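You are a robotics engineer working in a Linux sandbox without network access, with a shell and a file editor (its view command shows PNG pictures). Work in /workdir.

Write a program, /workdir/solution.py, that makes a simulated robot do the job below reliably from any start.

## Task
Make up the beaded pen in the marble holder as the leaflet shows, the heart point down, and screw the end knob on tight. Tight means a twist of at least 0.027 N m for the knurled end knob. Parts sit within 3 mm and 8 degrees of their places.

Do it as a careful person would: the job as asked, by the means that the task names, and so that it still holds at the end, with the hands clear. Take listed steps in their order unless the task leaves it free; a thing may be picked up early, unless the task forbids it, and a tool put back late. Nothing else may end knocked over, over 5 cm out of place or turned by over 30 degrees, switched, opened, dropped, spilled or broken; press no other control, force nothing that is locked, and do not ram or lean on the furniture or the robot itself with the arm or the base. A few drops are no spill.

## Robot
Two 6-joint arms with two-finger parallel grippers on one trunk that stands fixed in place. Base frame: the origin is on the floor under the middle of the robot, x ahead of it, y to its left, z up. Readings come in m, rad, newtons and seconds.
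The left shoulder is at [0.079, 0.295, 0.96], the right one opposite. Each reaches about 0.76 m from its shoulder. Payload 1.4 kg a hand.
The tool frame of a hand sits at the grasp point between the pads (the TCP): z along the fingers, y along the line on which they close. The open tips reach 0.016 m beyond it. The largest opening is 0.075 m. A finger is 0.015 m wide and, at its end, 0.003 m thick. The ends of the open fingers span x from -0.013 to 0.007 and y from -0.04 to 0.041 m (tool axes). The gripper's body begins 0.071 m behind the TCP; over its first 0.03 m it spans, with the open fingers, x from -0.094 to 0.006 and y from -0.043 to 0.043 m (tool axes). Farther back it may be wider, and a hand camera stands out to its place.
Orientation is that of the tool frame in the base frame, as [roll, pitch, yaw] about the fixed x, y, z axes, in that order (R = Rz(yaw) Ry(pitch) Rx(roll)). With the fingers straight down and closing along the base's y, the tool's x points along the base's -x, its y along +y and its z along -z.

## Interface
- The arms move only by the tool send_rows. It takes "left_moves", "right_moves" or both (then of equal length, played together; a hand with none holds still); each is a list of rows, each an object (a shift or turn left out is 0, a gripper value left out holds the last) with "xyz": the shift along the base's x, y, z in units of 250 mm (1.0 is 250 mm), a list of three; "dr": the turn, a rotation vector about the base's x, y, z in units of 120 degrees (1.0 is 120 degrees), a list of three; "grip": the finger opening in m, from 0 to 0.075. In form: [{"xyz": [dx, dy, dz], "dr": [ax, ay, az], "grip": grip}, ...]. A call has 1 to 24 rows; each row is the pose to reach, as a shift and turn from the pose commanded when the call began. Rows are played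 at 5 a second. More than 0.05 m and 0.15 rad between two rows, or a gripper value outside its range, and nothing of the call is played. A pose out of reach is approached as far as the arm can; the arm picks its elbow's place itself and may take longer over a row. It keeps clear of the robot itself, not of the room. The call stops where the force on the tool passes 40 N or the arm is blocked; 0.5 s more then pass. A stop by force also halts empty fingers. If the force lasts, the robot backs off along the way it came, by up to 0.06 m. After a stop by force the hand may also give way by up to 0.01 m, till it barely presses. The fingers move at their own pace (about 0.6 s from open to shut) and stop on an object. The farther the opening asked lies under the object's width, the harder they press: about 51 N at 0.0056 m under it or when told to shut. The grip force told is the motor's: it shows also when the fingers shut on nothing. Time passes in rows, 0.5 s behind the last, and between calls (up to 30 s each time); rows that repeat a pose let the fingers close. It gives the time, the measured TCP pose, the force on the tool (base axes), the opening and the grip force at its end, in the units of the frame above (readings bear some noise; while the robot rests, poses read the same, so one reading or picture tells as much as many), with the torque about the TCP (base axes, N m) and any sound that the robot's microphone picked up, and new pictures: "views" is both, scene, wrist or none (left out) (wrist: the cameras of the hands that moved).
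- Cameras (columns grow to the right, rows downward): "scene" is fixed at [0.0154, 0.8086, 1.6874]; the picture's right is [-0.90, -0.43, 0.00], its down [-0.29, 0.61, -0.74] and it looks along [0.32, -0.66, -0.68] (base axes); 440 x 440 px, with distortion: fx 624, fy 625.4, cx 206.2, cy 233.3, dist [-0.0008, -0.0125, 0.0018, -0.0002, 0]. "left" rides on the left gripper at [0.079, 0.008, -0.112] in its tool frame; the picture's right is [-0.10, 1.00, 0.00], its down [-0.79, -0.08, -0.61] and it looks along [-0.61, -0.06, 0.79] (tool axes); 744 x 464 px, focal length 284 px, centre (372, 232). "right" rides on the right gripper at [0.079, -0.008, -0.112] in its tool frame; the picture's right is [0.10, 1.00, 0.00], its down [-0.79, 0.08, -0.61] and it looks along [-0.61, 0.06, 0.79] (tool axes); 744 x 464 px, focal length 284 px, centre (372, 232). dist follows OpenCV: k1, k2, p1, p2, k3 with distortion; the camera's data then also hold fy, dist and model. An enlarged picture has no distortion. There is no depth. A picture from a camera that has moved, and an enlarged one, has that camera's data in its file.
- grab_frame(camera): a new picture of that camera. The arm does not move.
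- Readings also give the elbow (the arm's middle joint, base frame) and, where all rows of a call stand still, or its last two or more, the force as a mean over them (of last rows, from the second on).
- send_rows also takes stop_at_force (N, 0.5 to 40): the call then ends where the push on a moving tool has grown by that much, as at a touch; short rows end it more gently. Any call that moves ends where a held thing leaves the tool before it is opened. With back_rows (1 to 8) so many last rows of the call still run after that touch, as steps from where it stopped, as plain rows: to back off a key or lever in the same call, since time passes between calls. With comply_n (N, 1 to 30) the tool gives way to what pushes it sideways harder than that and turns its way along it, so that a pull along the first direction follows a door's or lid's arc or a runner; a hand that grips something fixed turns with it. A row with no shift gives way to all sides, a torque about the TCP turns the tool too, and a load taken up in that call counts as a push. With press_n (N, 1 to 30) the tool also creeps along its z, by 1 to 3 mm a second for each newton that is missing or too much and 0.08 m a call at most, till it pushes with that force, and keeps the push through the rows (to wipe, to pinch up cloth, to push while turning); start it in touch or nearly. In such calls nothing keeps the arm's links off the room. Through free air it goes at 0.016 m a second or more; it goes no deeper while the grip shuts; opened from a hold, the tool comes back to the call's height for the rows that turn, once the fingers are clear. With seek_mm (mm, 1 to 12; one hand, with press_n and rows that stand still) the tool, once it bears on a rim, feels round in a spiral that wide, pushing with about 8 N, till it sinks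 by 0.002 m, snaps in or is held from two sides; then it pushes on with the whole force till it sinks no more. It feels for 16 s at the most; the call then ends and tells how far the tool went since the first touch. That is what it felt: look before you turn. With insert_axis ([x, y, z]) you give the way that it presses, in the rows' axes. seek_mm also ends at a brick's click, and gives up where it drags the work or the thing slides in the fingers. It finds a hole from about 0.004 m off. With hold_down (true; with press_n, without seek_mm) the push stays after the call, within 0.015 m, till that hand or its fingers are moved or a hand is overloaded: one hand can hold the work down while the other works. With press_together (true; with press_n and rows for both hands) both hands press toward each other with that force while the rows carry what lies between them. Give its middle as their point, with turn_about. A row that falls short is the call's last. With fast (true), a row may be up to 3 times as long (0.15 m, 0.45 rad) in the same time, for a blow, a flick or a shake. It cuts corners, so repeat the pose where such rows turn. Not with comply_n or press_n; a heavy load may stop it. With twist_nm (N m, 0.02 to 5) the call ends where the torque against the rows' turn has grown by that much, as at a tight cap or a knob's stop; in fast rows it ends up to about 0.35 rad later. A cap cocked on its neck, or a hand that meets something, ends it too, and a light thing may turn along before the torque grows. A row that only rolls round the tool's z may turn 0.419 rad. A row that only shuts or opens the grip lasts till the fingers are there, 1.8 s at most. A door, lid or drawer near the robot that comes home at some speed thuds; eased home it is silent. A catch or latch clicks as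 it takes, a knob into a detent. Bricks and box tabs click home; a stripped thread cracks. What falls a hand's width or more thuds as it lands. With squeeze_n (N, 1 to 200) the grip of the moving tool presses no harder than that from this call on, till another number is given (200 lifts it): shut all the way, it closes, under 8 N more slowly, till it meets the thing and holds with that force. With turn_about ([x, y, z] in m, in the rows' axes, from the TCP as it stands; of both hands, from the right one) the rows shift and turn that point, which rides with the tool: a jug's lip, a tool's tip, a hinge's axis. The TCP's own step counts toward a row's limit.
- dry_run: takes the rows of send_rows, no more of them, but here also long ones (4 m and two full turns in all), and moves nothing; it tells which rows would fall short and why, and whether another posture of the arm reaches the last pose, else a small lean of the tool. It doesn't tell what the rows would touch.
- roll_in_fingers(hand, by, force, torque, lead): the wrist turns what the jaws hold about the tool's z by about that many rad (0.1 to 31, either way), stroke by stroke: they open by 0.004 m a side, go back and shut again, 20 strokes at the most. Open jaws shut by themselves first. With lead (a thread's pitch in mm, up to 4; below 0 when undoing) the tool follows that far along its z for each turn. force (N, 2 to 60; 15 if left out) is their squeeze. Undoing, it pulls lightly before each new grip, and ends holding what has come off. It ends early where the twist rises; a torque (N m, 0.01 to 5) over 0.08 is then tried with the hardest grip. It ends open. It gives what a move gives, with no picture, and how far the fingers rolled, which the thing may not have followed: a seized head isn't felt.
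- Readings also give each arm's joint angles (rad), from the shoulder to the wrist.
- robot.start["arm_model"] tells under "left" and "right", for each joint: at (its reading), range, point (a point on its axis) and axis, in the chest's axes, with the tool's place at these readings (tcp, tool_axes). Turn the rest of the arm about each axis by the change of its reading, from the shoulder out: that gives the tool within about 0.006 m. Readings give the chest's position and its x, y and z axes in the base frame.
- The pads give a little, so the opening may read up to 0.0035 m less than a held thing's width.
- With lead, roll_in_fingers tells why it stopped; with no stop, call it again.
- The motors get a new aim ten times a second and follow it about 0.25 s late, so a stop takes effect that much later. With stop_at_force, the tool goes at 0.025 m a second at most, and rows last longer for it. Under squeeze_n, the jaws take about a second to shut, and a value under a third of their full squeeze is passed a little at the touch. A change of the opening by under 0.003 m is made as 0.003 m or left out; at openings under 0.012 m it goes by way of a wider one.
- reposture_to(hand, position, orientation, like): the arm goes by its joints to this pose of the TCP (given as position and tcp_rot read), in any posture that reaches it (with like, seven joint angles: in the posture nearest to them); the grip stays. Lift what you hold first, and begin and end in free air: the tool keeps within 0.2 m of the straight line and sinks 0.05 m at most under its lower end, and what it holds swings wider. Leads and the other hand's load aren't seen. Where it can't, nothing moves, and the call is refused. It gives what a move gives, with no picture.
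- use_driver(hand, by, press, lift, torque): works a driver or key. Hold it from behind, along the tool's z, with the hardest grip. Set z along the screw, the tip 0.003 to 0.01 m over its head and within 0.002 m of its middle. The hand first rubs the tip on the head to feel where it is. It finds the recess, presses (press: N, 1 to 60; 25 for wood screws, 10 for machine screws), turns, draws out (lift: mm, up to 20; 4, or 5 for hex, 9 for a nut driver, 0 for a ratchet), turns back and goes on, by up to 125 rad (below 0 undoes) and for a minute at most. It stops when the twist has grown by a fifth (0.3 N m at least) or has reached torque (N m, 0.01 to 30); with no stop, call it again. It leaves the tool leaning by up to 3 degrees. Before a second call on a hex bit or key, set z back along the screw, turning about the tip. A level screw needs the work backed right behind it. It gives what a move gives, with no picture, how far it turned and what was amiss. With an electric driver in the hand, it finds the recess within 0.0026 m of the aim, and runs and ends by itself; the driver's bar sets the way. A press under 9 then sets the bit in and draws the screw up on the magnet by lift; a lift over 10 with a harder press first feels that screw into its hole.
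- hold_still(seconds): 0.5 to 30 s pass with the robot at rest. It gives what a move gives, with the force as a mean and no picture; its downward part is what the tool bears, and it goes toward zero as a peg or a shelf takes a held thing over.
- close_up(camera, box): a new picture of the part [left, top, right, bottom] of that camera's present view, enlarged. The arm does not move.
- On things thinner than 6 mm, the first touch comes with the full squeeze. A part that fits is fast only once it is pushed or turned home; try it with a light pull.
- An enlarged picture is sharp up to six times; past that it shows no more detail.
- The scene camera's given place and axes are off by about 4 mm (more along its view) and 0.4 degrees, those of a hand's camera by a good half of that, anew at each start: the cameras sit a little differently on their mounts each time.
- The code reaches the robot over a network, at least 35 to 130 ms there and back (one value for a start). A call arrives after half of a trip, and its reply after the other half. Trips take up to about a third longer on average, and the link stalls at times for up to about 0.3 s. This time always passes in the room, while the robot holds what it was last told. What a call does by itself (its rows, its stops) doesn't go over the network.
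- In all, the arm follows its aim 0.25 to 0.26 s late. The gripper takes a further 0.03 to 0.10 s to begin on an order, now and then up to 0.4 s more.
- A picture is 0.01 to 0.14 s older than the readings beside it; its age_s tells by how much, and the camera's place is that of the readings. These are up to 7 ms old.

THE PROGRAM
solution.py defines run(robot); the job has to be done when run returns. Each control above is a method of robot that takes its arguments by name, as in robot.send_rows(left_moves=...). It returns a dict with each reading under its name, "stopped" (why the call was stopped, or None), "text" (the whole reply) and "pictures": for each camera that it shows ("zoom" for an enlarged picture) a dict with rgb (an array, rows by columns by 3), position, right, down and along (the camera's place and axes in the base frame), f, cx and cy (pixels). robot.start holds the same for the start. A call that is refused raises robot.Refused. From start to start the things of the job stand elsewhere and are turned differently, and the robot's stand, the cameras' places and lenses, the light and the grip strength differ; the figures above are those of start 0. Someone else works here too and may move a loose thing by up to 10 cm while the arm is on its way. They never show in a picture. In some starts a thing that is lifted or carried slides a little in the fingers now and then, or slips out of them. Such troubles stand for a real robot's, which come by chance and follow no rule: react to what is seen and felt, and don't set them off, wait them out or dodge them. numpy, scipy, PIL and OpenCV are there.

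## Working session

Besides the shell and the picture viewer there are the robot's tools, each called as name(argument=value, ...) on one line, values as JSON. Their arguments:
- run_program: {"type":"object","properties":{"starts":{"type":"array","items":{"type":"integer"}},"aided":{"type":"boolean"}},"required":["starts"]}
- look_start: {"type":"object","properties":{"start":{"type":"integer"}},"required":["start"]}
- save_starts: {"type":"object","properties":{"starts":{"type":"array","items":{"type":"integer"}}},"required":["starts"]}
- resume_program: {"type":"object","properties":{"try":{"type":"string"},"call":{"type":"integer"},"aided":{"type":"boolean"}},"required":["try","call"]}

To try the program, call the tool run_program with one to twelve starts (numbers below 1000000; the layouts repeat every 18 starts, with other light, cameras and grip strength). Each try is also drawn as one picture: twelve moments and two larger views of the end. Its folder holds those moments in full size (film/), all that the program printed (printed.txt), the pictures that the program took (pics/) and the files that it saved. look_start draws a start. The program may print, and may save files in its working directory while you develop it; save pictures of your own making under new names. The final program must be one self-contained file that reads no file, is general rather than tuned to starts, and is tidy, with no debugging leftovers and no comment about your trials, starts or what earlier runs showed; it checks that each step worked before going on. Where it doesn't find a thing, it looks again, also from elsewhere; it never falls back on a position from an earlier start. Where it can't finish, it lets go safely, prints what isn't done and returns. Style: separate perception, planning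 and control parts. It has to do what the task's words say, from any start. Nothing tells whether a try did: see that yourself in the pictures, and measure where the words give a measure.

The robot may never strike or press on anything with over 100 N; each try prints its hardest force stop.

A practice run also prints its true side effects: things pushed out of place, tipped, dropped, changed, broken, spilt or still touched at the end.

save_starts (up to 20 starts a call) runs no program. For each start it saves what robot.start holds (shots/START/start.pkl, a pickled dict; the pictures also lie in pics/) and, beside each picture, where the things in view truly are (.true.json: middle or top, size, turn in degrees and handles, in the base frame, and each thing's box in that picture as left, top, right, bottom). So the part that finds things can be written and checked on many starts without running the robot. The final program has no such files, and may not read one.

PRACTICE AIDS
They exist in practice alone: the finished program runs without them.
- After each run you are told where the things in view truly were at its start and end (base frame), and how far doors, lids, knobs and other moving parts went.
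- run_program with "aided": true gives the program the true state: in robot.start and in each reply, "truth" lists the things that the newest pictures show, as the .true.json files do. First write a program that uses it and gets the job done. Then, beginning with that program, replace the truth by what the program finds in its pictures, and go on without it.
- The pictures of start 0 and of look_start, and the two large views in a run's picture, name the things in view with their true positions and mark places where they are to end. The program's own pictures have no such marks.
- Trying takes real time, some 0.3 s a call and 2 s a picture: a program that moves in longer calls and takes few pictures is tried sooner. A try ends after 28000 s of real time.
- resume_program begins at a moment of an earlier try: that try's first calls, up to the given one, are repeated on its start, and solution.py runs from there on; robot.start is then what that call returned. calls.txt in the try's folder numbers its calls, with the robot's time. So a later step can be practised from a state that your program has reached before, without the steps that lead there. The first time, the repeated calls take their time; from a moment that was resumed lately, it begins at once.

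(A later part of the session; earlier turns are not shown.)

```bash
cd /workdir; cat src/55_crew.py src/57_screw.py
```

```text
class Crew:
    """Both arms, as they move and look about among the things on the table."""

    ABOVE_ALL = 0.86        # a floor to keep to while the table is unknown
    ABOVE_PEN = 0.985       # the lowest survey height once the pen may stand anywhere

    def __init__(self, robot):
        self.arms = left, right = Arm(robot, "left"), Arm(robot, "right")
        left.partner, right.partner = right, left
        self.scene = self.walls = None
        self.surveys = 0
        self.random = np.random.default_rng(0)

    @property
    def planners(self):
        return [arm.planner for arm in self.arms]

    def things(self):
        known = self.scene.obstacles() + [ground(self.scene.table)] if self.scene else [ground(self.ABOVE_ALL)]
        return known + SURROUNDINGS

    def obstacles(self, arm):
        other = arm.partner
        return self.things() + [other.planner.as_obstacle(other.joints, other.opening, other.load)]

    def try_travel(self, arm, goal):
        """Bring an arm to a posture, round all that is in the way. Tells whether there was a route."""
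        route = arm.planner.route(arm.joints, goal, self.obstacles(arm), arm.opening, arm.load)
        for joints in route or ():
            arm.swing_to(joints)
        return route is not None

    def travel(self, arm, p, R):
        goal, reached = arm.model.joints_for(p, R)
        if not (reached and self.try_travel(arm, goal)):
            raise Setback(f"the {arm.side} arm finds no way to its work")

    def park(self, arm):
        if np.abs(arm.joints - arm.planner.parked).max() > 0.05 and not self.try_travel(arm, arm.planner.parked):
            raise Setback(f"the {arm.side} arm finds no way back")

    def rise(self, arm):
        """Lift a hand straight up till it and its load are clear of everything, or as far as it reaches."""
        p, R = arm.pose
        heights = np.arange(0.0, 0.17, 0.01)
        joints, reached = arm.model.joints_for(p + heights[:, None] * UP, R, arm.joints)
        done = (arm.planner.gap(joints, self.things(), arm.opening, arm.load) > 0.01) | ~np.r_[reached[1:], False]
        if not done[0]:
            arm.shift(heights[done.argmax()] * UP, step=0.012, free=False)

    def withdraw(self):
        """Take both hands out of the work, the nearer to its parking place first."""
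        for arm in self.arms:
            if not arm.load and arm.opening < 0.02:
                arm.open(arm.opening + 0.010)
            self.rise(arm)
        for arm in sorted(self.arms, key=lambda arm: norm(arm.joints - arm.planner.parked)):
            self.park(arm)

    def survey(self, with_pen):
        """Map the table afresh; the first pictures also calibrate the arms. Later surveys look from other places."""
        views, self.surveys = [], self.surveys + 1
        for arm in self.arms:
            if not arm.load:
                arm.open(FULL_OPENING)
            stray = self.random.uniform(-1, 1) * (self.surveys > 1)
            for joints in arm.planner.survey_postures(self.ABOVE_PEN if with_pen else 0.0, stray):
                if self.try_travel(arm, joints):
                    views.append(arm.look())
            self.park(arm)
        if self.walls is None:
            self.calibrate(views)
        earlier = self.scene
        self.scene = read_scene(views, self.walls, earlier and earlier.table, with_pen)
        self.scene.soundings = earlier.soundings if earlier else []

    def calibrate(self, views):
        matches = match_features(views)
        if len(matches) < 8 or calibrate([arm.model for arm in self.arms], views, matches) > 1.0:
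            raise Setback("the pictures do not fit together")
        self.walls = find_leaflets(triangulate_features(views, matches))
        for arm in self.arms:
            arm.planner = Planner(arm.model)

    def inspect(self, points, margin, subject=None):
        """Enlarged pictures of a place from two sides, by one arm."""
        target = np.mean(np.atleast_2d(points), 0)
        screens = self.scene.obstacles(without=self.scene.parts + [subject])
        for arm in sorted(self.arms, key=lambda arm: norm(arm.planner.base - target) + 0.2 * bool(arm.load)):
            self.park(arm.partner)
            views = []
            while len(views) < 2:
                options = arm.planner.viewpoints(target, arm.joints, [view.place for view in views],
                                                 self.obstacles(arm), screens, arm.opening, arm.load)
                if self.surveys > 1:
                    options = list(self.random.permutation(options[:10]))
                if not any(self.try_travel(arm, joints) for joints in options[:6]):
                    break
                views.append(arm.zoom(points, margin))
            else:
                return views
        raise Setback("no camera can get a close look")

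    def post_watcher(self, worker, target, lowest):
        """Set the idle hand's camera to watch from the side. lowest is the deepest pose that the worker will take."""
        watcher = worker.partner
        sweep = np.array([worker.joints, worker.model.joints_for(*lowest, worker.joints)[0]])
        busy = worker.planner.as_obstacle(sweep, worker.opening, worker.load)
        screens = self.scene.obstacles(without=self.scene.parts + [self.scene.pen])
        view = View(worker.model, sweep.mean(0), worker.opening)
        options = watcher.planner.watchpoints(target, worker.load.part(view.tcp, view.tool), view, watcher.joints,
                                              self.things() + [busy], screens)
        if not any(self.try_travel(watcher, joints) for joints in options[:8]):
            raise Setback(f"the {watcher.side} camera cannot get a view of the work")
class Screwing:
    """Turns the knob home in strokes, with the hand swinging round the pen."""

    SQUEEZE, FIRM_SQUEEZE = 16, 22      # N; harder pads would wring the barrel round in its socket
    TIGHT, FIRM = 0.03, 0.04            # N m
    SEATED = 0.0180                     # at most, between the middles of the knob and the last bead
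    MOST_TURN = np.radians(3600)
    OPENING = 0.03

    def __init__(self, crew):
        self.crew, self.scene = crew, crew.scene
        plans = [(*plan_strokes(arm.planner, self.scene, arm.partner.planner.parked_obstacle), arm) for arm in crew.arms]
        cost, turns, self.pad, self.arm = min(plans, key=lambda plan: plan[0])
        if np.isinf(cost):
            raise Setback("no hand can swing round the knob")
        self.first, self.last = turns[0], turns[-1]
        self.height = seat_of(KNOB, len(BEADS))

    def pose(self, R, lift=0.0):
        """The tool pose with the pads about the knob."""
        return self.scene.pen.at(self.height + KNOB.grips[0][2]) + lift * UP - R @ self.pad, R

    def look(self, lift=0.0):
        """Locate the pen from both ends of the swing. Tells whether the knob is down on the beads."""
        scene, views = self.scene, []
        for R in (self.last, self.first):
            self.arm.move(*self.pose(R, lift), pivot=self.pad)
            views.append(self.arm.zoom([scene.pen.at(-0.02), scene.pen.at(self.height)], 0.014))
        scene.pen, views = locate_pen(views, scene.pen, len(BEADS), Part(KNOB, scene.pen.at(self.height)), slack=0.0003)
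        scene.holder = scene.pen.at(MOUTH_LEVEL)
        knob = height_on_pen(views, scene.pen, KNOB, self.height)
        bead = height_on_pen(views, scene.pen, BEADS[-1], seat_of(BEADS[-1], len(BEADS) - 1))
        if knob is None or bead is None:
            raise Setback("the knob does not show over the beads")
        self.height = knob
        return knob - bead < self.SEATED

    def stroke(self, R, squeeze, **options):
        """Take the knob, swing to that rotation while setting the pen upright, and let go. Tells whether it resisted."""
        arm = self.arm
        arm.move(*self.pose(self.first), pivot=self.pad)
        arm.settle(*self.pose(self.first), tolerance=0.0012, tries=2)
        arm.shut(squeeze)
        if not 0.010 < arm.opening < 0.0155:
            raise Setback("the fingers have missed the knob")
        self.scene.pen = standing_pen(self.scene.holder)
        resisted = arm.move(*self.pose(R), pivot=self.pad, free=False, **options)
        arm.open(self.OPENING)
        return resisted

    def run(self):
        self.crew.park(self.arm.partner)
        self.arm.open(self.OPENING)
        self.crew.travel(self.arm, *self.pose(self.last, STANDOFF))
        self.look(0.03)
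        self.turn_home()
        self.set_upright()

    def turn_home(self):
        """Go on till the knob is seen to be down and has stood the twist twice running; then pull it up firmly."""
        stood = 0
        for count in range(1, int(self.MOST_TURN / norm(rotvec(self.last @ self.first.T)))):
            stood = stood + 1 if self.stroke(self.last, self.SQUEEZE, twist_nm=self.TIGHT) else 0
            if (stood >= 2 or count % 7 == 0) and self.look() and stood >= 2:
                self.stroke(self.last, self.FIRM_SQUEEZE, twist_nm=self.FIRM)
                return
        raise Setback("the knob does not come tight")

    def set_upright(self):
        for _ in range(4):
            self.look()
            if angle_between(self.scene.pen.axis, UP) < np.radians(0.9):
                return
            self.stroke(self.first, KNOB.squeeze)
```

```bash
cd /workdir; cat src/60_job.py
```

```text
# =============================================================================
# The job
# =============================================================================

ORDER = (BARREL,) + BEADS + (KNOB,)
MOST_SETBACKS = 10
NEAR = 0.004                # between a part and the rod when it is finally lined up


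class Job:
    """The leaflet's steps. After any setback the table is mapped anew and the work goes on from what is seen."""

    def __init__(self, robot):
        self.crew = Crew(robot)
        self.placed = 0             # so many parts of ORDER are seen to be in place
        self.unconfirmed = False    # the next one has been let go, and may be in place too
        self.tight = False
        self.attempts = 0           # to deliver the part in hand
        self.views = {}             # the pictures by which each loose part was identified

    @property
    def scene(self):
        return self.crew.scene

    @property
    def beads_on(self):
        return int(np.clip(self.placed - 1, 0, len(BEADS)))

    def run(self):
        for _ in range(MOST_SETBACKS):
            try:
                self.crew.withdraw()
                self.take_stock()
                while self.placed < len(ORDER):
                    self.deliver(self.fetch(ORDER[self.placed]))
                self.tighten()
                self.crew.withdraw()
                print("The pen is made up and its knob is tight.")
                return
            except (Setback, self.crew.arms[0].robot.Refused) as setback:
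                print("Setback:", setback)
        self.give_up()

    def give_up(self):
        steps = [self.crew.withdraw] + [functools.partial(self.put_down, arm) for arm in self.crew.arms if arm.load]
        for step in steps + [self.crew.withdraw]:
            try:
                step()
            except (Setback, self.crew.arms[0].robot.Refused) as setback:
                print("Setback:", setback)
        missing = [f"the {kind.name} is not in place" for kind in ORDER[self.placed:]]
        print("Not done:", "; ".join(missing + ["the knob is not tight"] * (not self.tight)) or "the hands are not clear")

    # ---- Knowing where things are

    def take_stock(self):
        """Map the table, and find the socket or the pen exactly."""
        self.crew.survey(with_pen=self.placed > 0 or self.unconfirmed)
        scene = self.scene
        if scene.pen:
            views = self.crew.inspect([scene.pen.at(-0.03), scene.pen.at(ROD_TOP + KNOB.height)], 0.015, scene.pen)
            self.read_pen(views, slack=0.0005)
            return
        socket = locate_socket(self.crew.inspect(scene.holder, 0.02), scene.holder)
        if socket is None:
            raise Setback("the holder's socket does not show")
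        scene.holder, scene.socket_yaw = socket
        self.placed, self.unconfirmed = 0, False
        scene.soundings.append(scene.holder - HOLDER_HEIGHT * UP)
        self.clear_holder()

    def read_pen(self, views, slack):
        """Locate the pen, and count the part that was last let go if it shows in its place."""
        scene, kind = self.scene, ORDER[min(self.placed, len(ORDER) - 1)]
        scene.pen, views = locate_pen(views, scene.pen, self.beads_on, slack=slack)
        scene.holder = scene.pen.at(MOUTH_LEVEL)
        if self.unconfirmed:
            seat = seat_of(kind, self.beads_on)
            height = seat if kind is BARREL else height_on_pen(views, scene.pen, kind, seat)
            self.unconfirmed = False
            if height is None or abs(height - seat) > 0.004:
                return False
            self.placed += 1
        return True

    def examine(self, sighting):
        """Look closely at a sighting, and put what is found there in its place."""
        scene = self.scene
        points = [sighting.at(-0.1), sighting.at(0.1)] if sighting.kind is BARREL else sighting.p
        views = self.crew.inspect(points, 0.022)
        part = identify(views, sighting)
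        scene.parts.remove(sighting)
        if part is None or any(other.identified and norm(other.p - part.p) < 0.008 for other in scene.parts):
            return
        scene.parts = [other for other in scene.parts if other.identified or part.block.aside(other.p) > 0.004] + [part]
        self.views[part] = views
        if part.kind is not BARREL and not scene.support(part):
            scene.soundings.append(np.r_[part.p[:2], part.foot])

    def find(self, kind):
        while True:
            for part in self.scene.parts:
                if part.identified and part.kind is kind:
                    return part
            sightings = [part for part in self.scene.parts if not part.identified and part.kind.colour == kind.colour]
            if not sightings:
                raise Setback(f"the {kind.name} is not to be seen")
            self.examine(sightings[0])

    # ---- Taking parts up and setting them down

    def clear_holder(self):
        """Move those parts away from the holder that could hardly be taken once the pen stands in it."""
        def near_holder():
            return [part for part in self.scene.parts
                    if part.kind is not BARREL and norm((part.p - self.scene.holder)[:2]) < 0.11]

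        if any(arm.load for arm in self.crew.arms):
            return
        while sightings := [part for part in near_holder() if not part.identified]:
            self.examine(sightings[0])
        for part in near_holder():
            way = plan_clearing(self.crew.planners, self.scene, part)
            if way:
                self.put_down(self.pick(way[0], part), way[1])

    def fetch(self, kind):
        """Get a part into one hand in such a way that it can go to its place. Returns that arm."""
        for arm in self.crew.arms:
            if arm.load and arm.load.kind is kind and self.attempts < 2:
                return arm
            if arm.load:
                self.put_down(arm)
        for detours in range(3):
            part = self.find(kind)
            grasp, spot = FetchPlan(self.crew.planners, self.scene, self.beads_on).best(part, may_detour=not detours)
            arm = self.pick(grasp, part)
            if spot is None:
                return arm
            self.put_down(arm, spot)
        raise Setback(f"the {kind.name} cannot be held in a useful way")

    def pick(self, grasp, part):
        arm, kind = self.crew.arms[self.crew.planners.index(grasp.planner)], part.kind
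        self.crew.park(arm.partner)
        arm.open(grasp.opening)
        p, R = grasp.tool_pose(part)
        self.crew.travel(arm, p + STANDOFF * UP, R)
        arm.settle(p + 0.022 * UP, R, tolerance=0.002)
        found = relocate(self.views[part] + [arm.zoom(part.points, 0.012)], part)
        if found is None or norm(found.p - part.p) > 0.005:
            raise Setback(f"the {kind.name} is not where it lay")
        p, R = grasp.tool_pose(found)
        arm.settle(p + 0.012 * UP, R, tolerance=0.001)
        arm.move(p, R, step=0.004, free=False)
        arm.settle(p, R, tries=2)
        arm.shut(kind.squeeze)
        self.scene.parts.remove(part)
        arm.load, self.attempts = grasp.load_at(found, arm.pose[0], arm.opening), 0
        arm.shift(STANDOFF * UP, step=0.01, free=False)
        return arm

    def put_down(self, arm, pose=None):
        """Set the load down on the table at this tool pose, or at any free spot."""
        self.crew.park(arm.partner)
        if pose is None:
            ways = plan_put_downs(arm.planner, self.scene, arm.load, arm.partner.planner.parked_obstacle)
            if not ways:
                raise Setback(f"there is no room to set the {arm.load.kind.name} down")
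            pose = ways[0][1]
        p, R = pose
        self.crew.travel(arm, p + STANDOFF * UP, R)
        arm.settle(p + 0.01 * UP, R, tolerance=0.001)
        p = p + (self.scene.table_at(p) - 0.001 - arm.load.part(p, R).foot) * UP
        arm.move(p, R, step=0.003, free=False)
        part = arm.load.part(*arm.pose)
        self.scene.parts.append(part.as_sighting())
        arm.open(arm.load.width + 0.010)
        arm.shift(STANDOFF * UP, step=0.01, free=False)

    # ---- Putting parts on

    def deliver(self, worker):
        """Bring the worker's load to its place, let go, and see that it is there."""
        kind, self.attempts = worker.load.kind, self.attempts + 1
        self.crew.park(worker.partner)
        cost, turn = plan_delivery(worker.planner, self.scene, worker.load, self.beads_on,
                                   worker.partner.planner.parked_obstacle)
        if np.isinf(cost):
            raise Setback(f"the {kind.name} cannot be brought to its place as it is held")
        target, travel = target_of(self.scene, kind, self.beads_on)
        self.crew.travel(worker, *self.pose_over(worker, turn, HOVER + 0.02))
        self.crew.post_watcher(worker, target, self.pose_over(worker, spin(-FIRST_TURN * (kind is KNOB)) @ turn, -travel))
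        if kind is BARREL:
            self.insert_barrel(worker, turn)
        elif kind is KNOB:
            self.start_knob(worker, turn)
        else:
            self.thread_bead(worker, turn)
        self.unconfirmed = True
        worker.open(worker.load.width + 0.02)
        worker.shift(0.025 * UP, step=0.008, free=False)
        self.scene.pen = self.scene.pen or standing_pen(self.scene.holder)
        if not self.read_pen(self.watch(worker), slack=[0.0001, 0.002]):
            self.unconfirmed = True
            raise Setback(f"the {kind.name} does not show on the pen")
        self.crew.rise(worker)

    def pose_over(self, worker, turn, gap):
        """The tool pose that holds the load's lower end that far over the rod's end or the socket."""
        kind = worker.load.kind
        lean = np.eye(3) if kind is BARREL else turn_onto(UP, self.scene.pen.axis)
        target = target_of(self.scene, kind, self.beads_on)[0]
        return worker.load.tool_pose(target + (gap + kind.height / 2) * lean[:, 2], lean @ turn)

    def watch(self, worker):
        """Pictures of the work by the working hand and by the watching one."""
        pen = self.scene.pen
        points = [pen.at(-0.005), pen.at(ROD_TOP + 0.005)] if pen else [self.scene.holder]
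        if worker.load:
            points.append(worker.load.part(*worker.pose).at(COLLAR_TOP))
        return [arm.zoom(points, 0.012) for arm in (worker, worker.partner)]

    def measure(self, worker):
        """Locate the load and its target. Returns where the load's lower end is from the target, across and along."""
        scene, load = self.scene, worker.load
        part, views = locate_load(self.watch(worker), load)
        p, R = worker.pose
        load.offset, load.turn = (part.p - p) @ R, R.T @ part.R
        if load.kind is BARREL:
            if part.foot > scene.holder[2] + 0.007:
                scene.holder = relocate_socket(views, scene.holder)
            offset = part.at(-ROD_TOP) - scene.holder
        else:
            scene.pen = locate_pen(views, scene.pen, self.beads_on, part)[0]
            offset = (part.at(-load.kind.height / 2) - scene.pen.at(ROD_TOP)) @ scene.pen.R
        return norm(offset[:2]), offset[2]

    def line_up(self, worker, turn):
        """Bring the load's lower end right over its target, or just onto it."""
        self.measure(worker)
        for gap in (HOVER,) + 6 * (NEAR,):
            worker.settle(*self.pose_over(worker, turn, gap), tolerance=0.0004 if gap == NEAR else 0.001)
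            across, along = self.measure(worker)
            if across < 0.0007 and gap == NEAR or across < 0.0015 and along < 0.001:
                return
        raise Setback(f"the {worker.load.kind.name} cannot be lined up")

    def insert_barrel(self, worker, turn):
        self.line_up(worker, turn)
        for twist in np.radians([0, 8, -8, 16, -16, 24, -24]):
            worker.move(*self.pose_over(worker, spin(twist) @ turn, -INSERTION), step=0.004,
                        pivot=worker.load.offset, free=False)
            if self.measure(worker)[1] < 0.005 - INSERTION:
                return
        raise Setback("the barrel does not go into the socket")

    def thread_bead(self, worker, turn):
        load = worker.load
        for _ in range(3):
            self.line_up(worker, turn)
            worker.move(*self.pose_over(worker, turn, -0.006), step=0.002, free=False)
            across, along = self.measure(worker)
            if across < 0.0013 and along < -0.0035:
                travel = target_of(self.scene, load.kind, self.beads_on)[1] - load.overhang
                worker.move(*self.pose_over(worker, turn, -travel), step=0.005, free=False)
                return
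            worker.move(*self.pose_over(worker, turn, HOVER), step=0.005, free=False)
        raise Setback(f"the {load.kind.name} does not go onto the rod")

    def start_knob(self, worker, turn):
        """Set the knob on the rod, try the thread with a light pull, and give it a first turn."""
        for _ in range(3):
            self.line_up(worker, turn)
            standing = self.scene.pen
            worker.move(*self.pose_over(worker, turn, -0.001), step=0.0015, free=False)
            worker.shift(0.006 * UP, step=0.002, free=False)
            if self.measure(worker)[1] < 0.002 and self.scene.pen.p[2] > standing.p[2] + 0.002:
                self.scene.pen = standing
                for R in (turn, spin(-FIRST_TURN) @ turn):
                    worker.move(*self.pose_over(worker, R, 0.0), step=0.002, pivot=worker.load.offset, free=False)
                return
        raise Setback("the knob does not go onto the rod")

    def tighten(self):
        if not self.tight:
            self.placed, self.unconfirmed = len(ORDER) - 1, True        # after a setback the knob is looked for again
            Screwing(self.crew).run()
            self.placed, self.unconfirmed, self.tight = len(ORDER), False, True


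def run(robot):
    Job(robot).run()
```

```bash
cd /workdir; cat src/17_obstacles.py src/20_calib.py
```

```text
def box_points(length, width, bottom, top):
    return np.array([(x * length / 2, y * width / 2, z)
                     for z in (bottom, top) for x, y in ((1, 1), (-1, 1), (-1, -1), (1, -1))])


BOARD = box_points(0.136, 0.100, 0.0, 0.010)
BOARD_PEGS = np.array([(x, y, 0.017) for x in (-0.046, 0.0, 0.046) for y in (-0.028, 0.028)])
REST_HEIGHT, REST_BED, DISPENSER_HEIGHT = 0.020, 0.009, 0.082      # REST_BED: from the barrel down to the rest's plate
FAR = 0.04                                                          # larger gaps are not told apart


@dataclass(eq=False)
class Block:
    """An upright obstacle over a convex footprint, given by its corners and a rounding radius."""

    corners: np.ndarray
    radius: float
    top: float

    def aside(self, points):
        """Level distance of each point from the footprint; below zero inside."""
        corners = np.atleast_2d(self.corners) @ np.array([1, 1j, 0])[:self.corners.shape[-1]]
        offsets = (points[..., 0] + 1j * points[..., 1])[..., None] - corners
        sides = np.roll(corners, -1) - corners
        shares = offsets * sides.conj() / np.maximum(np.abs(sides) ** 2, 1e-12)
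        inside = (shares.imag > 0).all(-1) | (shares.imag < 0).all(-1)
        return np.abs(offsets - shares.real.clip(0, 1) * sides).min(-1) * np.where(inside, -1, 1) - self.radius

    def gap(self, points, radii=0.0):
        """Distance of each point or sphere from the block; below zero inside."""
        corners, margin = np.atleast_2d(self.corners), self.radius + radii + FAR
        near = points[..., 2] < self.top + radii + FAR
        for k in (0, 1):
            near &= (points[..., k] > corners[:, k].min() - margin) & (points[..., k] < corners[:, k].max() + margin)
        aside, above = self.aside(points[near]), points[near][:, 2] - self.top
        gaps = np.full(points.shape[:-1], np.inf)
        gaps[near] = np.where((aside > 0) & (above > 0), np.hypot(aside, above), np.maximum(aside, above))
        return np.minimum(gaps - radii, FAR)


@dataclass(eq=False)
class Wall:
    """A sheet and all that is behind it."""

    middle: np.ndarray
    normal: np.ndarray
    half_width: float = np.inf

    def gap(self, points, radii=0.0):
        along = unit(np.cross(self.normal, UP))
        beside = np.abs(points @ along - self.middle @ along) - self.half_width
        return np.maximum(points @ self.normal - self.middle @ self.normal, beside) - radii


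@dataclass(eq=False)
class Part:
    """A part and where it is. While it is only sighted, its kind is a guess from its colour."""

    kind: Kind
    p: np.ndarray
    R: np.ndarray = field(default_factory=lambda: np.eye(3))
    identified: bool = False

    @property
    def points(self):
        return self.p + self.kind.points @ self.R.T

    @property
    def axis(self):
        return self.R[:, 2]

    @property
    def foot(self):
        return self.points[:, 2].min()

    def at(self, height):
        """The point on its axis at that height in its own frame."""
        return self.p + height * self.axis

    def as_sighting(self):
        return Part(BARREL, self.at(PINK_MIDDLE), self.R) if self.kind is BARREL else Part(self.kind, self.p)

    @property
    def block(self):
        points = self.points
        if self.kind is BARREL:
            return Block(np.array([self.at(-ROD_TOP), self.at(ROD_TOP)]), 0.006, points[:, 2].max())
        doubt = 0.0 if self.identified else 0.004
        return Block(self.p, norm((points - self.p)[:, :2]).max() + doubt, points[:, 2].max() + doubt)


def standing_pen(mouth):
    return Part(BARREL, mouth - MOUTH_LEVEL * UP)


@dataclass(eq=False)
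class Load:
    """A part in a hand: its place and turn in the tool frame, and the hand's turn when it was picked up."""

    kind: Kind
    offset: np.ndarray
    turn: np.ndarray
    width: float
    picked_with: np.ndarray

    def part(self, p, R):
        return Part(self.kind, p + R @ self.offset, R @ self.turn, True)

    def tool_pose(self, p, R):
        """The pose (or poses) of the tool that gives the part this pose."""
        tool = R @ self.turn.T
        return p - tool @ self.offset, tool

    @property
    def overhang(self):
        """How far the fingertips reach past the part's lower end."""
        return max(0.0, -((fingertips(self.width) - self.offset) @ self.turn[:, 2]).min() - self.kind.height / 2)


@dataclass(eq=False)
class Scene:
    """What is known of the table."""

    table: float
    walls: list
    blocks: list = field(default_factory=list)
    bare: np.ndarray = None         # mask of the free table on the grid
    holder: np.ndarray = None       # the socket's mouth
    socket_yaw: float = None        # the heading of one of its flats
    parts: list = field(default_factory=list)
    pen: Part = None                # the barrel, once it stands in the holder
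    soundings: list = field(default_factory=list)       # points measured on the table's top

    def obstacles(self, without=()):
        things = self.walls + self.blocks + [part.block for part in self.parts if part not in without]
        if self.holder is not None:
            things.append(Block(self.holder, HOLDER_RADIUS + 0.002, self.holder[2]))
        if self.pen and self.pen not in without:
            things.append(Block(self.pen.at(0.04), 0.014, self.pen.at(ROD_TOP + KNOB.height)[2]))
        return [thing for thing in things if thing not in without]

    def table_at(self, point):
        """The table's height as measured near a place."""
        soundings = np.array(self.soundings + [np.r_[self.holder[:2], self.table]])
        return np.average(soundings[:, 2], weights=1 / (norm((soundings - point)[:, :2]) + 0.03) ** 2)

    def support(self, part):
        """The block on which a part lies, or None for the table."""
        under = [block for block in self.blocks if block.corners.ndim > 1 and block.aside(part.at(
            part.kind.grips[0][2])) < 0 and part.foot > (self.table + min(block.top, self.table + 0.014)) / 2]
        return min(under, key=lambda block: abs(block.top - part.foot), default=None)
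# =============================================================================
# Perception: cameras and self-calibration
# =============================================================================


class ArmModel:
    """Where an arm and its camera truly are, given the joint readings."""

    MASSES = np.array([0.0, 0.0, 1.1, 0.95, 0.4, 0.7])          # kg, lumped at the joints
    SOFTNESS = np.array([0.0, 0.5, 0.0, 7.5, 6.5, 0.0]) * 1e-3  # rad per N m behind the motors

    def __init__(self, start, side):
        self.side = side
        self.chain = Chain(start, side)
        picture = start["pictures"][side]
        axes = rot(rotvec(np.array([picture["right"], picture["down"], picture["along"]]).T))
        self.mount_place = self.chain.tool.T @ (picture["position"] - self.chain.tcp)
        self.mount_axes = self.chain.tool.T @ axes
        self.lens = (picture["f"], np.array([picture["cx"], picture["cy"]]))
        self.picture_size = np.array(picture["rgb"].shape[1::-1])
        self.offsets = np.zeros(6)
        self.shift = np.zeros(3)
        self.white = np.zeros(2)        # the chroma of grey in this camera

    def errors(self, joints):
        """How far the joints stand from their readings: fixed offsets, and sag under the arm's weight."""
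        _, R, points, axes = self.chain.forward(joints)
        centres = points.copy()
        centres[..., 5, :] += 0.04 * R[..., 2]
        levers = np.triu(np.tile(self.MASSES, (6, 1)))
        moments = levers @ centres - levers.sum(1)[:, None] * points
        return self.offsets + self.SOFTNESS * np.sum(axes * np.cross(moments, -9.8 * UP), -1)

    def forward(self, joints):
        p, R, points, axes = self.chain.forward(joints + self.errors(joints))
        return p + self.shift, R, points + self.shift, axes

    def pose(self, joints):
        return self.forward(joints)[:2]

    def joints_for(self, p, R, seed=None):
        """Readings at which the tool truly has this pose, and whether they can be reached."""
        q, reached = self.chain.inverse(p - self.shift, R, None if seed is None else seed + self.offsets)
        q = q - self.errors(q - self.offsets)
        limits = self.chain.limits
        return q, reached & np.all((q > limits[:, 0] + 0.03) & (q < limits[:, 1] - 0.03), -1)

    def camera(self, p, R):
        return p + R @ self.mount_place, R @ self.mount_axes


class View:
    """A picture of a hand camera. Pixel centres lie at half-integer coordinates."""

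    def __init__(self, model, joints, opening, picture=None, other_hand=None):
        self.model, self.joints, self.opening, self.other_hand = model, np.array(joints), opening, other_hand
        if picture is None:
            self.rgb, (self.f, self.centre), self.size = None, model.lens, model.picture_size
        else:
            self.rgb, self.f = picture["rgb"], picture["f"]
            self.centre = np.array([picture["cx"], picture["cy"]])
            self.size = np.array(self.rgb.shape[1::-1])
        self.update()

    def update(self):
        self.tcp, self.tool = self.model.pose(self.joints)
        self.place, self.axes = self.model.camera(self.tcp, self.tool)
        self.hands = [(self.tcp, self.tool, self.opening)] + ([self.other_hand] if self.other_hand else [])
        self.cache = {}

    def shifted(self, pixels):
        """The same picture, taken to be displaced by that much."""
        view = copy.copy(self)
        view.centre = self.centre + pixels
        return view

    def depth(self, points):
        return (np.asarray(points) - self.place) @ self.axes[:, 2]

    def project(self, points):
        local = (np.asarray(points) - self.place) @ self.axes
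        return local[..., :2] / np.maximum(local[..., 2:], 1e-3) * self.f + self.centre

    def ray(self, pixels):
        flat = (np.asarray(pixels) - self.centre) / self.f
        return unit(np.concatenate([flat, np.ones_like(flat[..., :1])], -1) @ self.axes.T)

    def at_height(self, pixels, z):
        rays = self.ray(pixels)
        return self.place + rays * (z - self.place[2]) / np.minimum(rays[..., 2:], -1e-3)

    def inside(self, pixels, margin=0):
        return np.all((pixels >= margin) & (pixels < self.size - margin), -1)

    def sample(self, image, pixels):
        """Interpolated values of an image at an array (rows by columns) of pixel coordinates."""
        grid = (np.asarray(pixels) - 0.5).astype(np.float32)
        return cv2.remap(image, grid, None, cv2.INTER_LINEAR, borderMode=cv2.BORDER_REPLICATE)


def match_features(views):
    """Pixel pairs that show the same point, as (first view, second view, pixels, pixels)."""
    sift = cv2.SIFT_create(nfeatures=1200, contrastThreshold=0.02)
    found = []
    for view in views:
        points, descriptors = sift.detectAndCompute(cv2.cvtColor(view.rgb, cv2.COLOR_RGB2GRAY), None)
        found.append((np.array([k.pt for k in points]) + 0.25, descriptors))
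    matches = []
    for i, j in itertools.combinations(range(len(views)), 2):
        if min(len(found[i][0]), len(found[j][0])) < 12:
            continue
        ours, theirs = found[i][1], found[j][1]
        distances = np.sum(ours ** 2, 1)[:, None] + np.sum(theirs ** 2, 1) - 2 * ours @ theirs.T
        best_two = np.partition(distances, 1, axis=1)[:, :2]
        first, second = found[i][0], found[j][0][distances.argmin(1)]
        moved = norm(first - second) > 6                # the gripper stands still in its own camera
        keep = moved & (best_two[:, 0] < 0.5 * best_two[:, 1])
        if keep.sum() < 15:
            continue
        first, second = first[keep], second[keep]
        _, inliers = cv2.findFundamentalMat(first, second, cv2.FM_RANSAC, 1.5, 0.99, 300)
        if inliers is not None and inliers.sum() >= 14:
            keep = inliers.ravel() > 0
            matches.append((i, j, first[keep], second[keep]))
    return matches


def view_twists(view):
    """World twists (shift, turn) of a camera for a change of each joint, of its mount and of the arm's place."""
    _, R, points, axes = view.model.forward(view.joints)
    joints = np.hstack([np.cross(points, axes), axes])
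    shifts = np.hstack([R.T, np.zeros((3, 3))])
    turns = np.hstack([np.cross(view.place, R.T), R.T])
    return np.vstack([joints, shifts, turns, np.eye(3, 6)]).T


def ray_miss(place_a, rays_a, place_b, rays_b):
    """The angle by which paired rays of two cameras fail to meet."""
    base = place_b - place_a
    across_a, across_b = np.cross(base, rays_a), np.cross(base, rays_b)
    return np.sum(across_a * rays_b, -1) / np.sqrt(np.sum(across_a ** 2 + across_b ** 2, -1) + 1e-6)


def calibrate(models, views, matches):
    """Fit each arm's joint offsets, place and camera mount so that matched rays meet.

    Each view also gets a small joint error of its own. Returns the median miss in pixels.
    """
    arm_spread = np.r_[0.003, 0.02, 0.02, [0.07] * 3, [0.002] * 3, [0.004] * 3, 0.02, 0.005, 0.005]
    spread = np.r_[np.tile(arm_spread, len(models)), np.full(6 * len(views), 0.0009)]
    per_arm = len(arm_spread)
    own = per_arm * len(models)
    columns = [np.r_[per_arm * models.index(v.model) + np.arange(per_arm), own + 6 * i + np.arange(6)]
               for i, v in enumerate(views)]
    mounts = [(m.mount_place, m.mount_axes) for m in models]
    readings = [v.joints for v in views]
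    nudge = 1e-6
    shifts, turns = nudge * np.eye(7, 3, -1), rot(nudge * np.eye(7, 3, -4))
    x = np.zeros(len(spread))
    for scale in (30, 20, 12, 8, 5, 3, 2, 1.5, 1, 0.7, 0.5, 0.5, 0.4, 0.4, 0.4, 0.4):
        twists = [np.hstack([t, t[:, :6]]) for t in map(view_twists, views)]
        normal, gradient, misses = np.diag(spread ** -2.0), x / spread ** 2, []
        for i, j, first, second in matches:
            a, b = views[i], views[j]
            nudged = a.f * ray_miss((turns @ a.place + shifts)[:, None], a.ray(first) @ turns.transpose(0, 2, 1),
                                    b.place, b.ray(second))
            miss, slope = nudged[0], (nudged[1:] - nudged[0]) / nudge
            weight = 1 / (1 + (miss / scale) ** 2) / max(scale, 1.0) ** 2
            relative = np.zeros((6, len(x)))
            relative[:, columns[i]] += twists[i]
            relative[:, columns[j]] -= twists[j]
            normal += relative.T @ ((slope * weight) @ slope.T) @ relative
            gradient += relative.T @ (slope @ (miss * weight))
            misses.append(np.abs(miss))
        x -= np.linalg.solve(normal, gradient)
        for k, (model, (place, axes)) in enumerate(zip(models, mounts)):
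            model.offsets, shift, turn, model.shift = np.split(x[per_arm * k:per_arm * (k + 1)].copy(), [6, 9, 12])
            model.mount_place, model.mount_axes = place + shift, rot(turn) @ axes
        for i, view in enumerate(views):
            view.joints = readings[i] + x[own + 6 * i:own + 6 * i + 6]
            view.update()
    return float(np.median(np.concatenate(misses)))


def triangulate_features(views, matches):
    """The places of those matched features whose rays meet at a useful angle."""
    cloud = [np.zeros((0, 3))]
    for i, j, first, second in matches:
        a, b = views[i], views[j]
        d1, d2, base = a.ray(first), b.ray(second), b.place - a.place
        across = np.cross(d1, d2)
        sine = np.maximum(norm(across), 1e-6)
        along = np.sum(np.cross(base, d2) * across, 1) / sine ** 2
        good = (sine > 0.15) & (np.abs(across @ base) / sine < 0.001) & (along > 0.1)
        cloud.append(a.place + d1[good] * along[good, None])
    return np.vstack(cloud)
```

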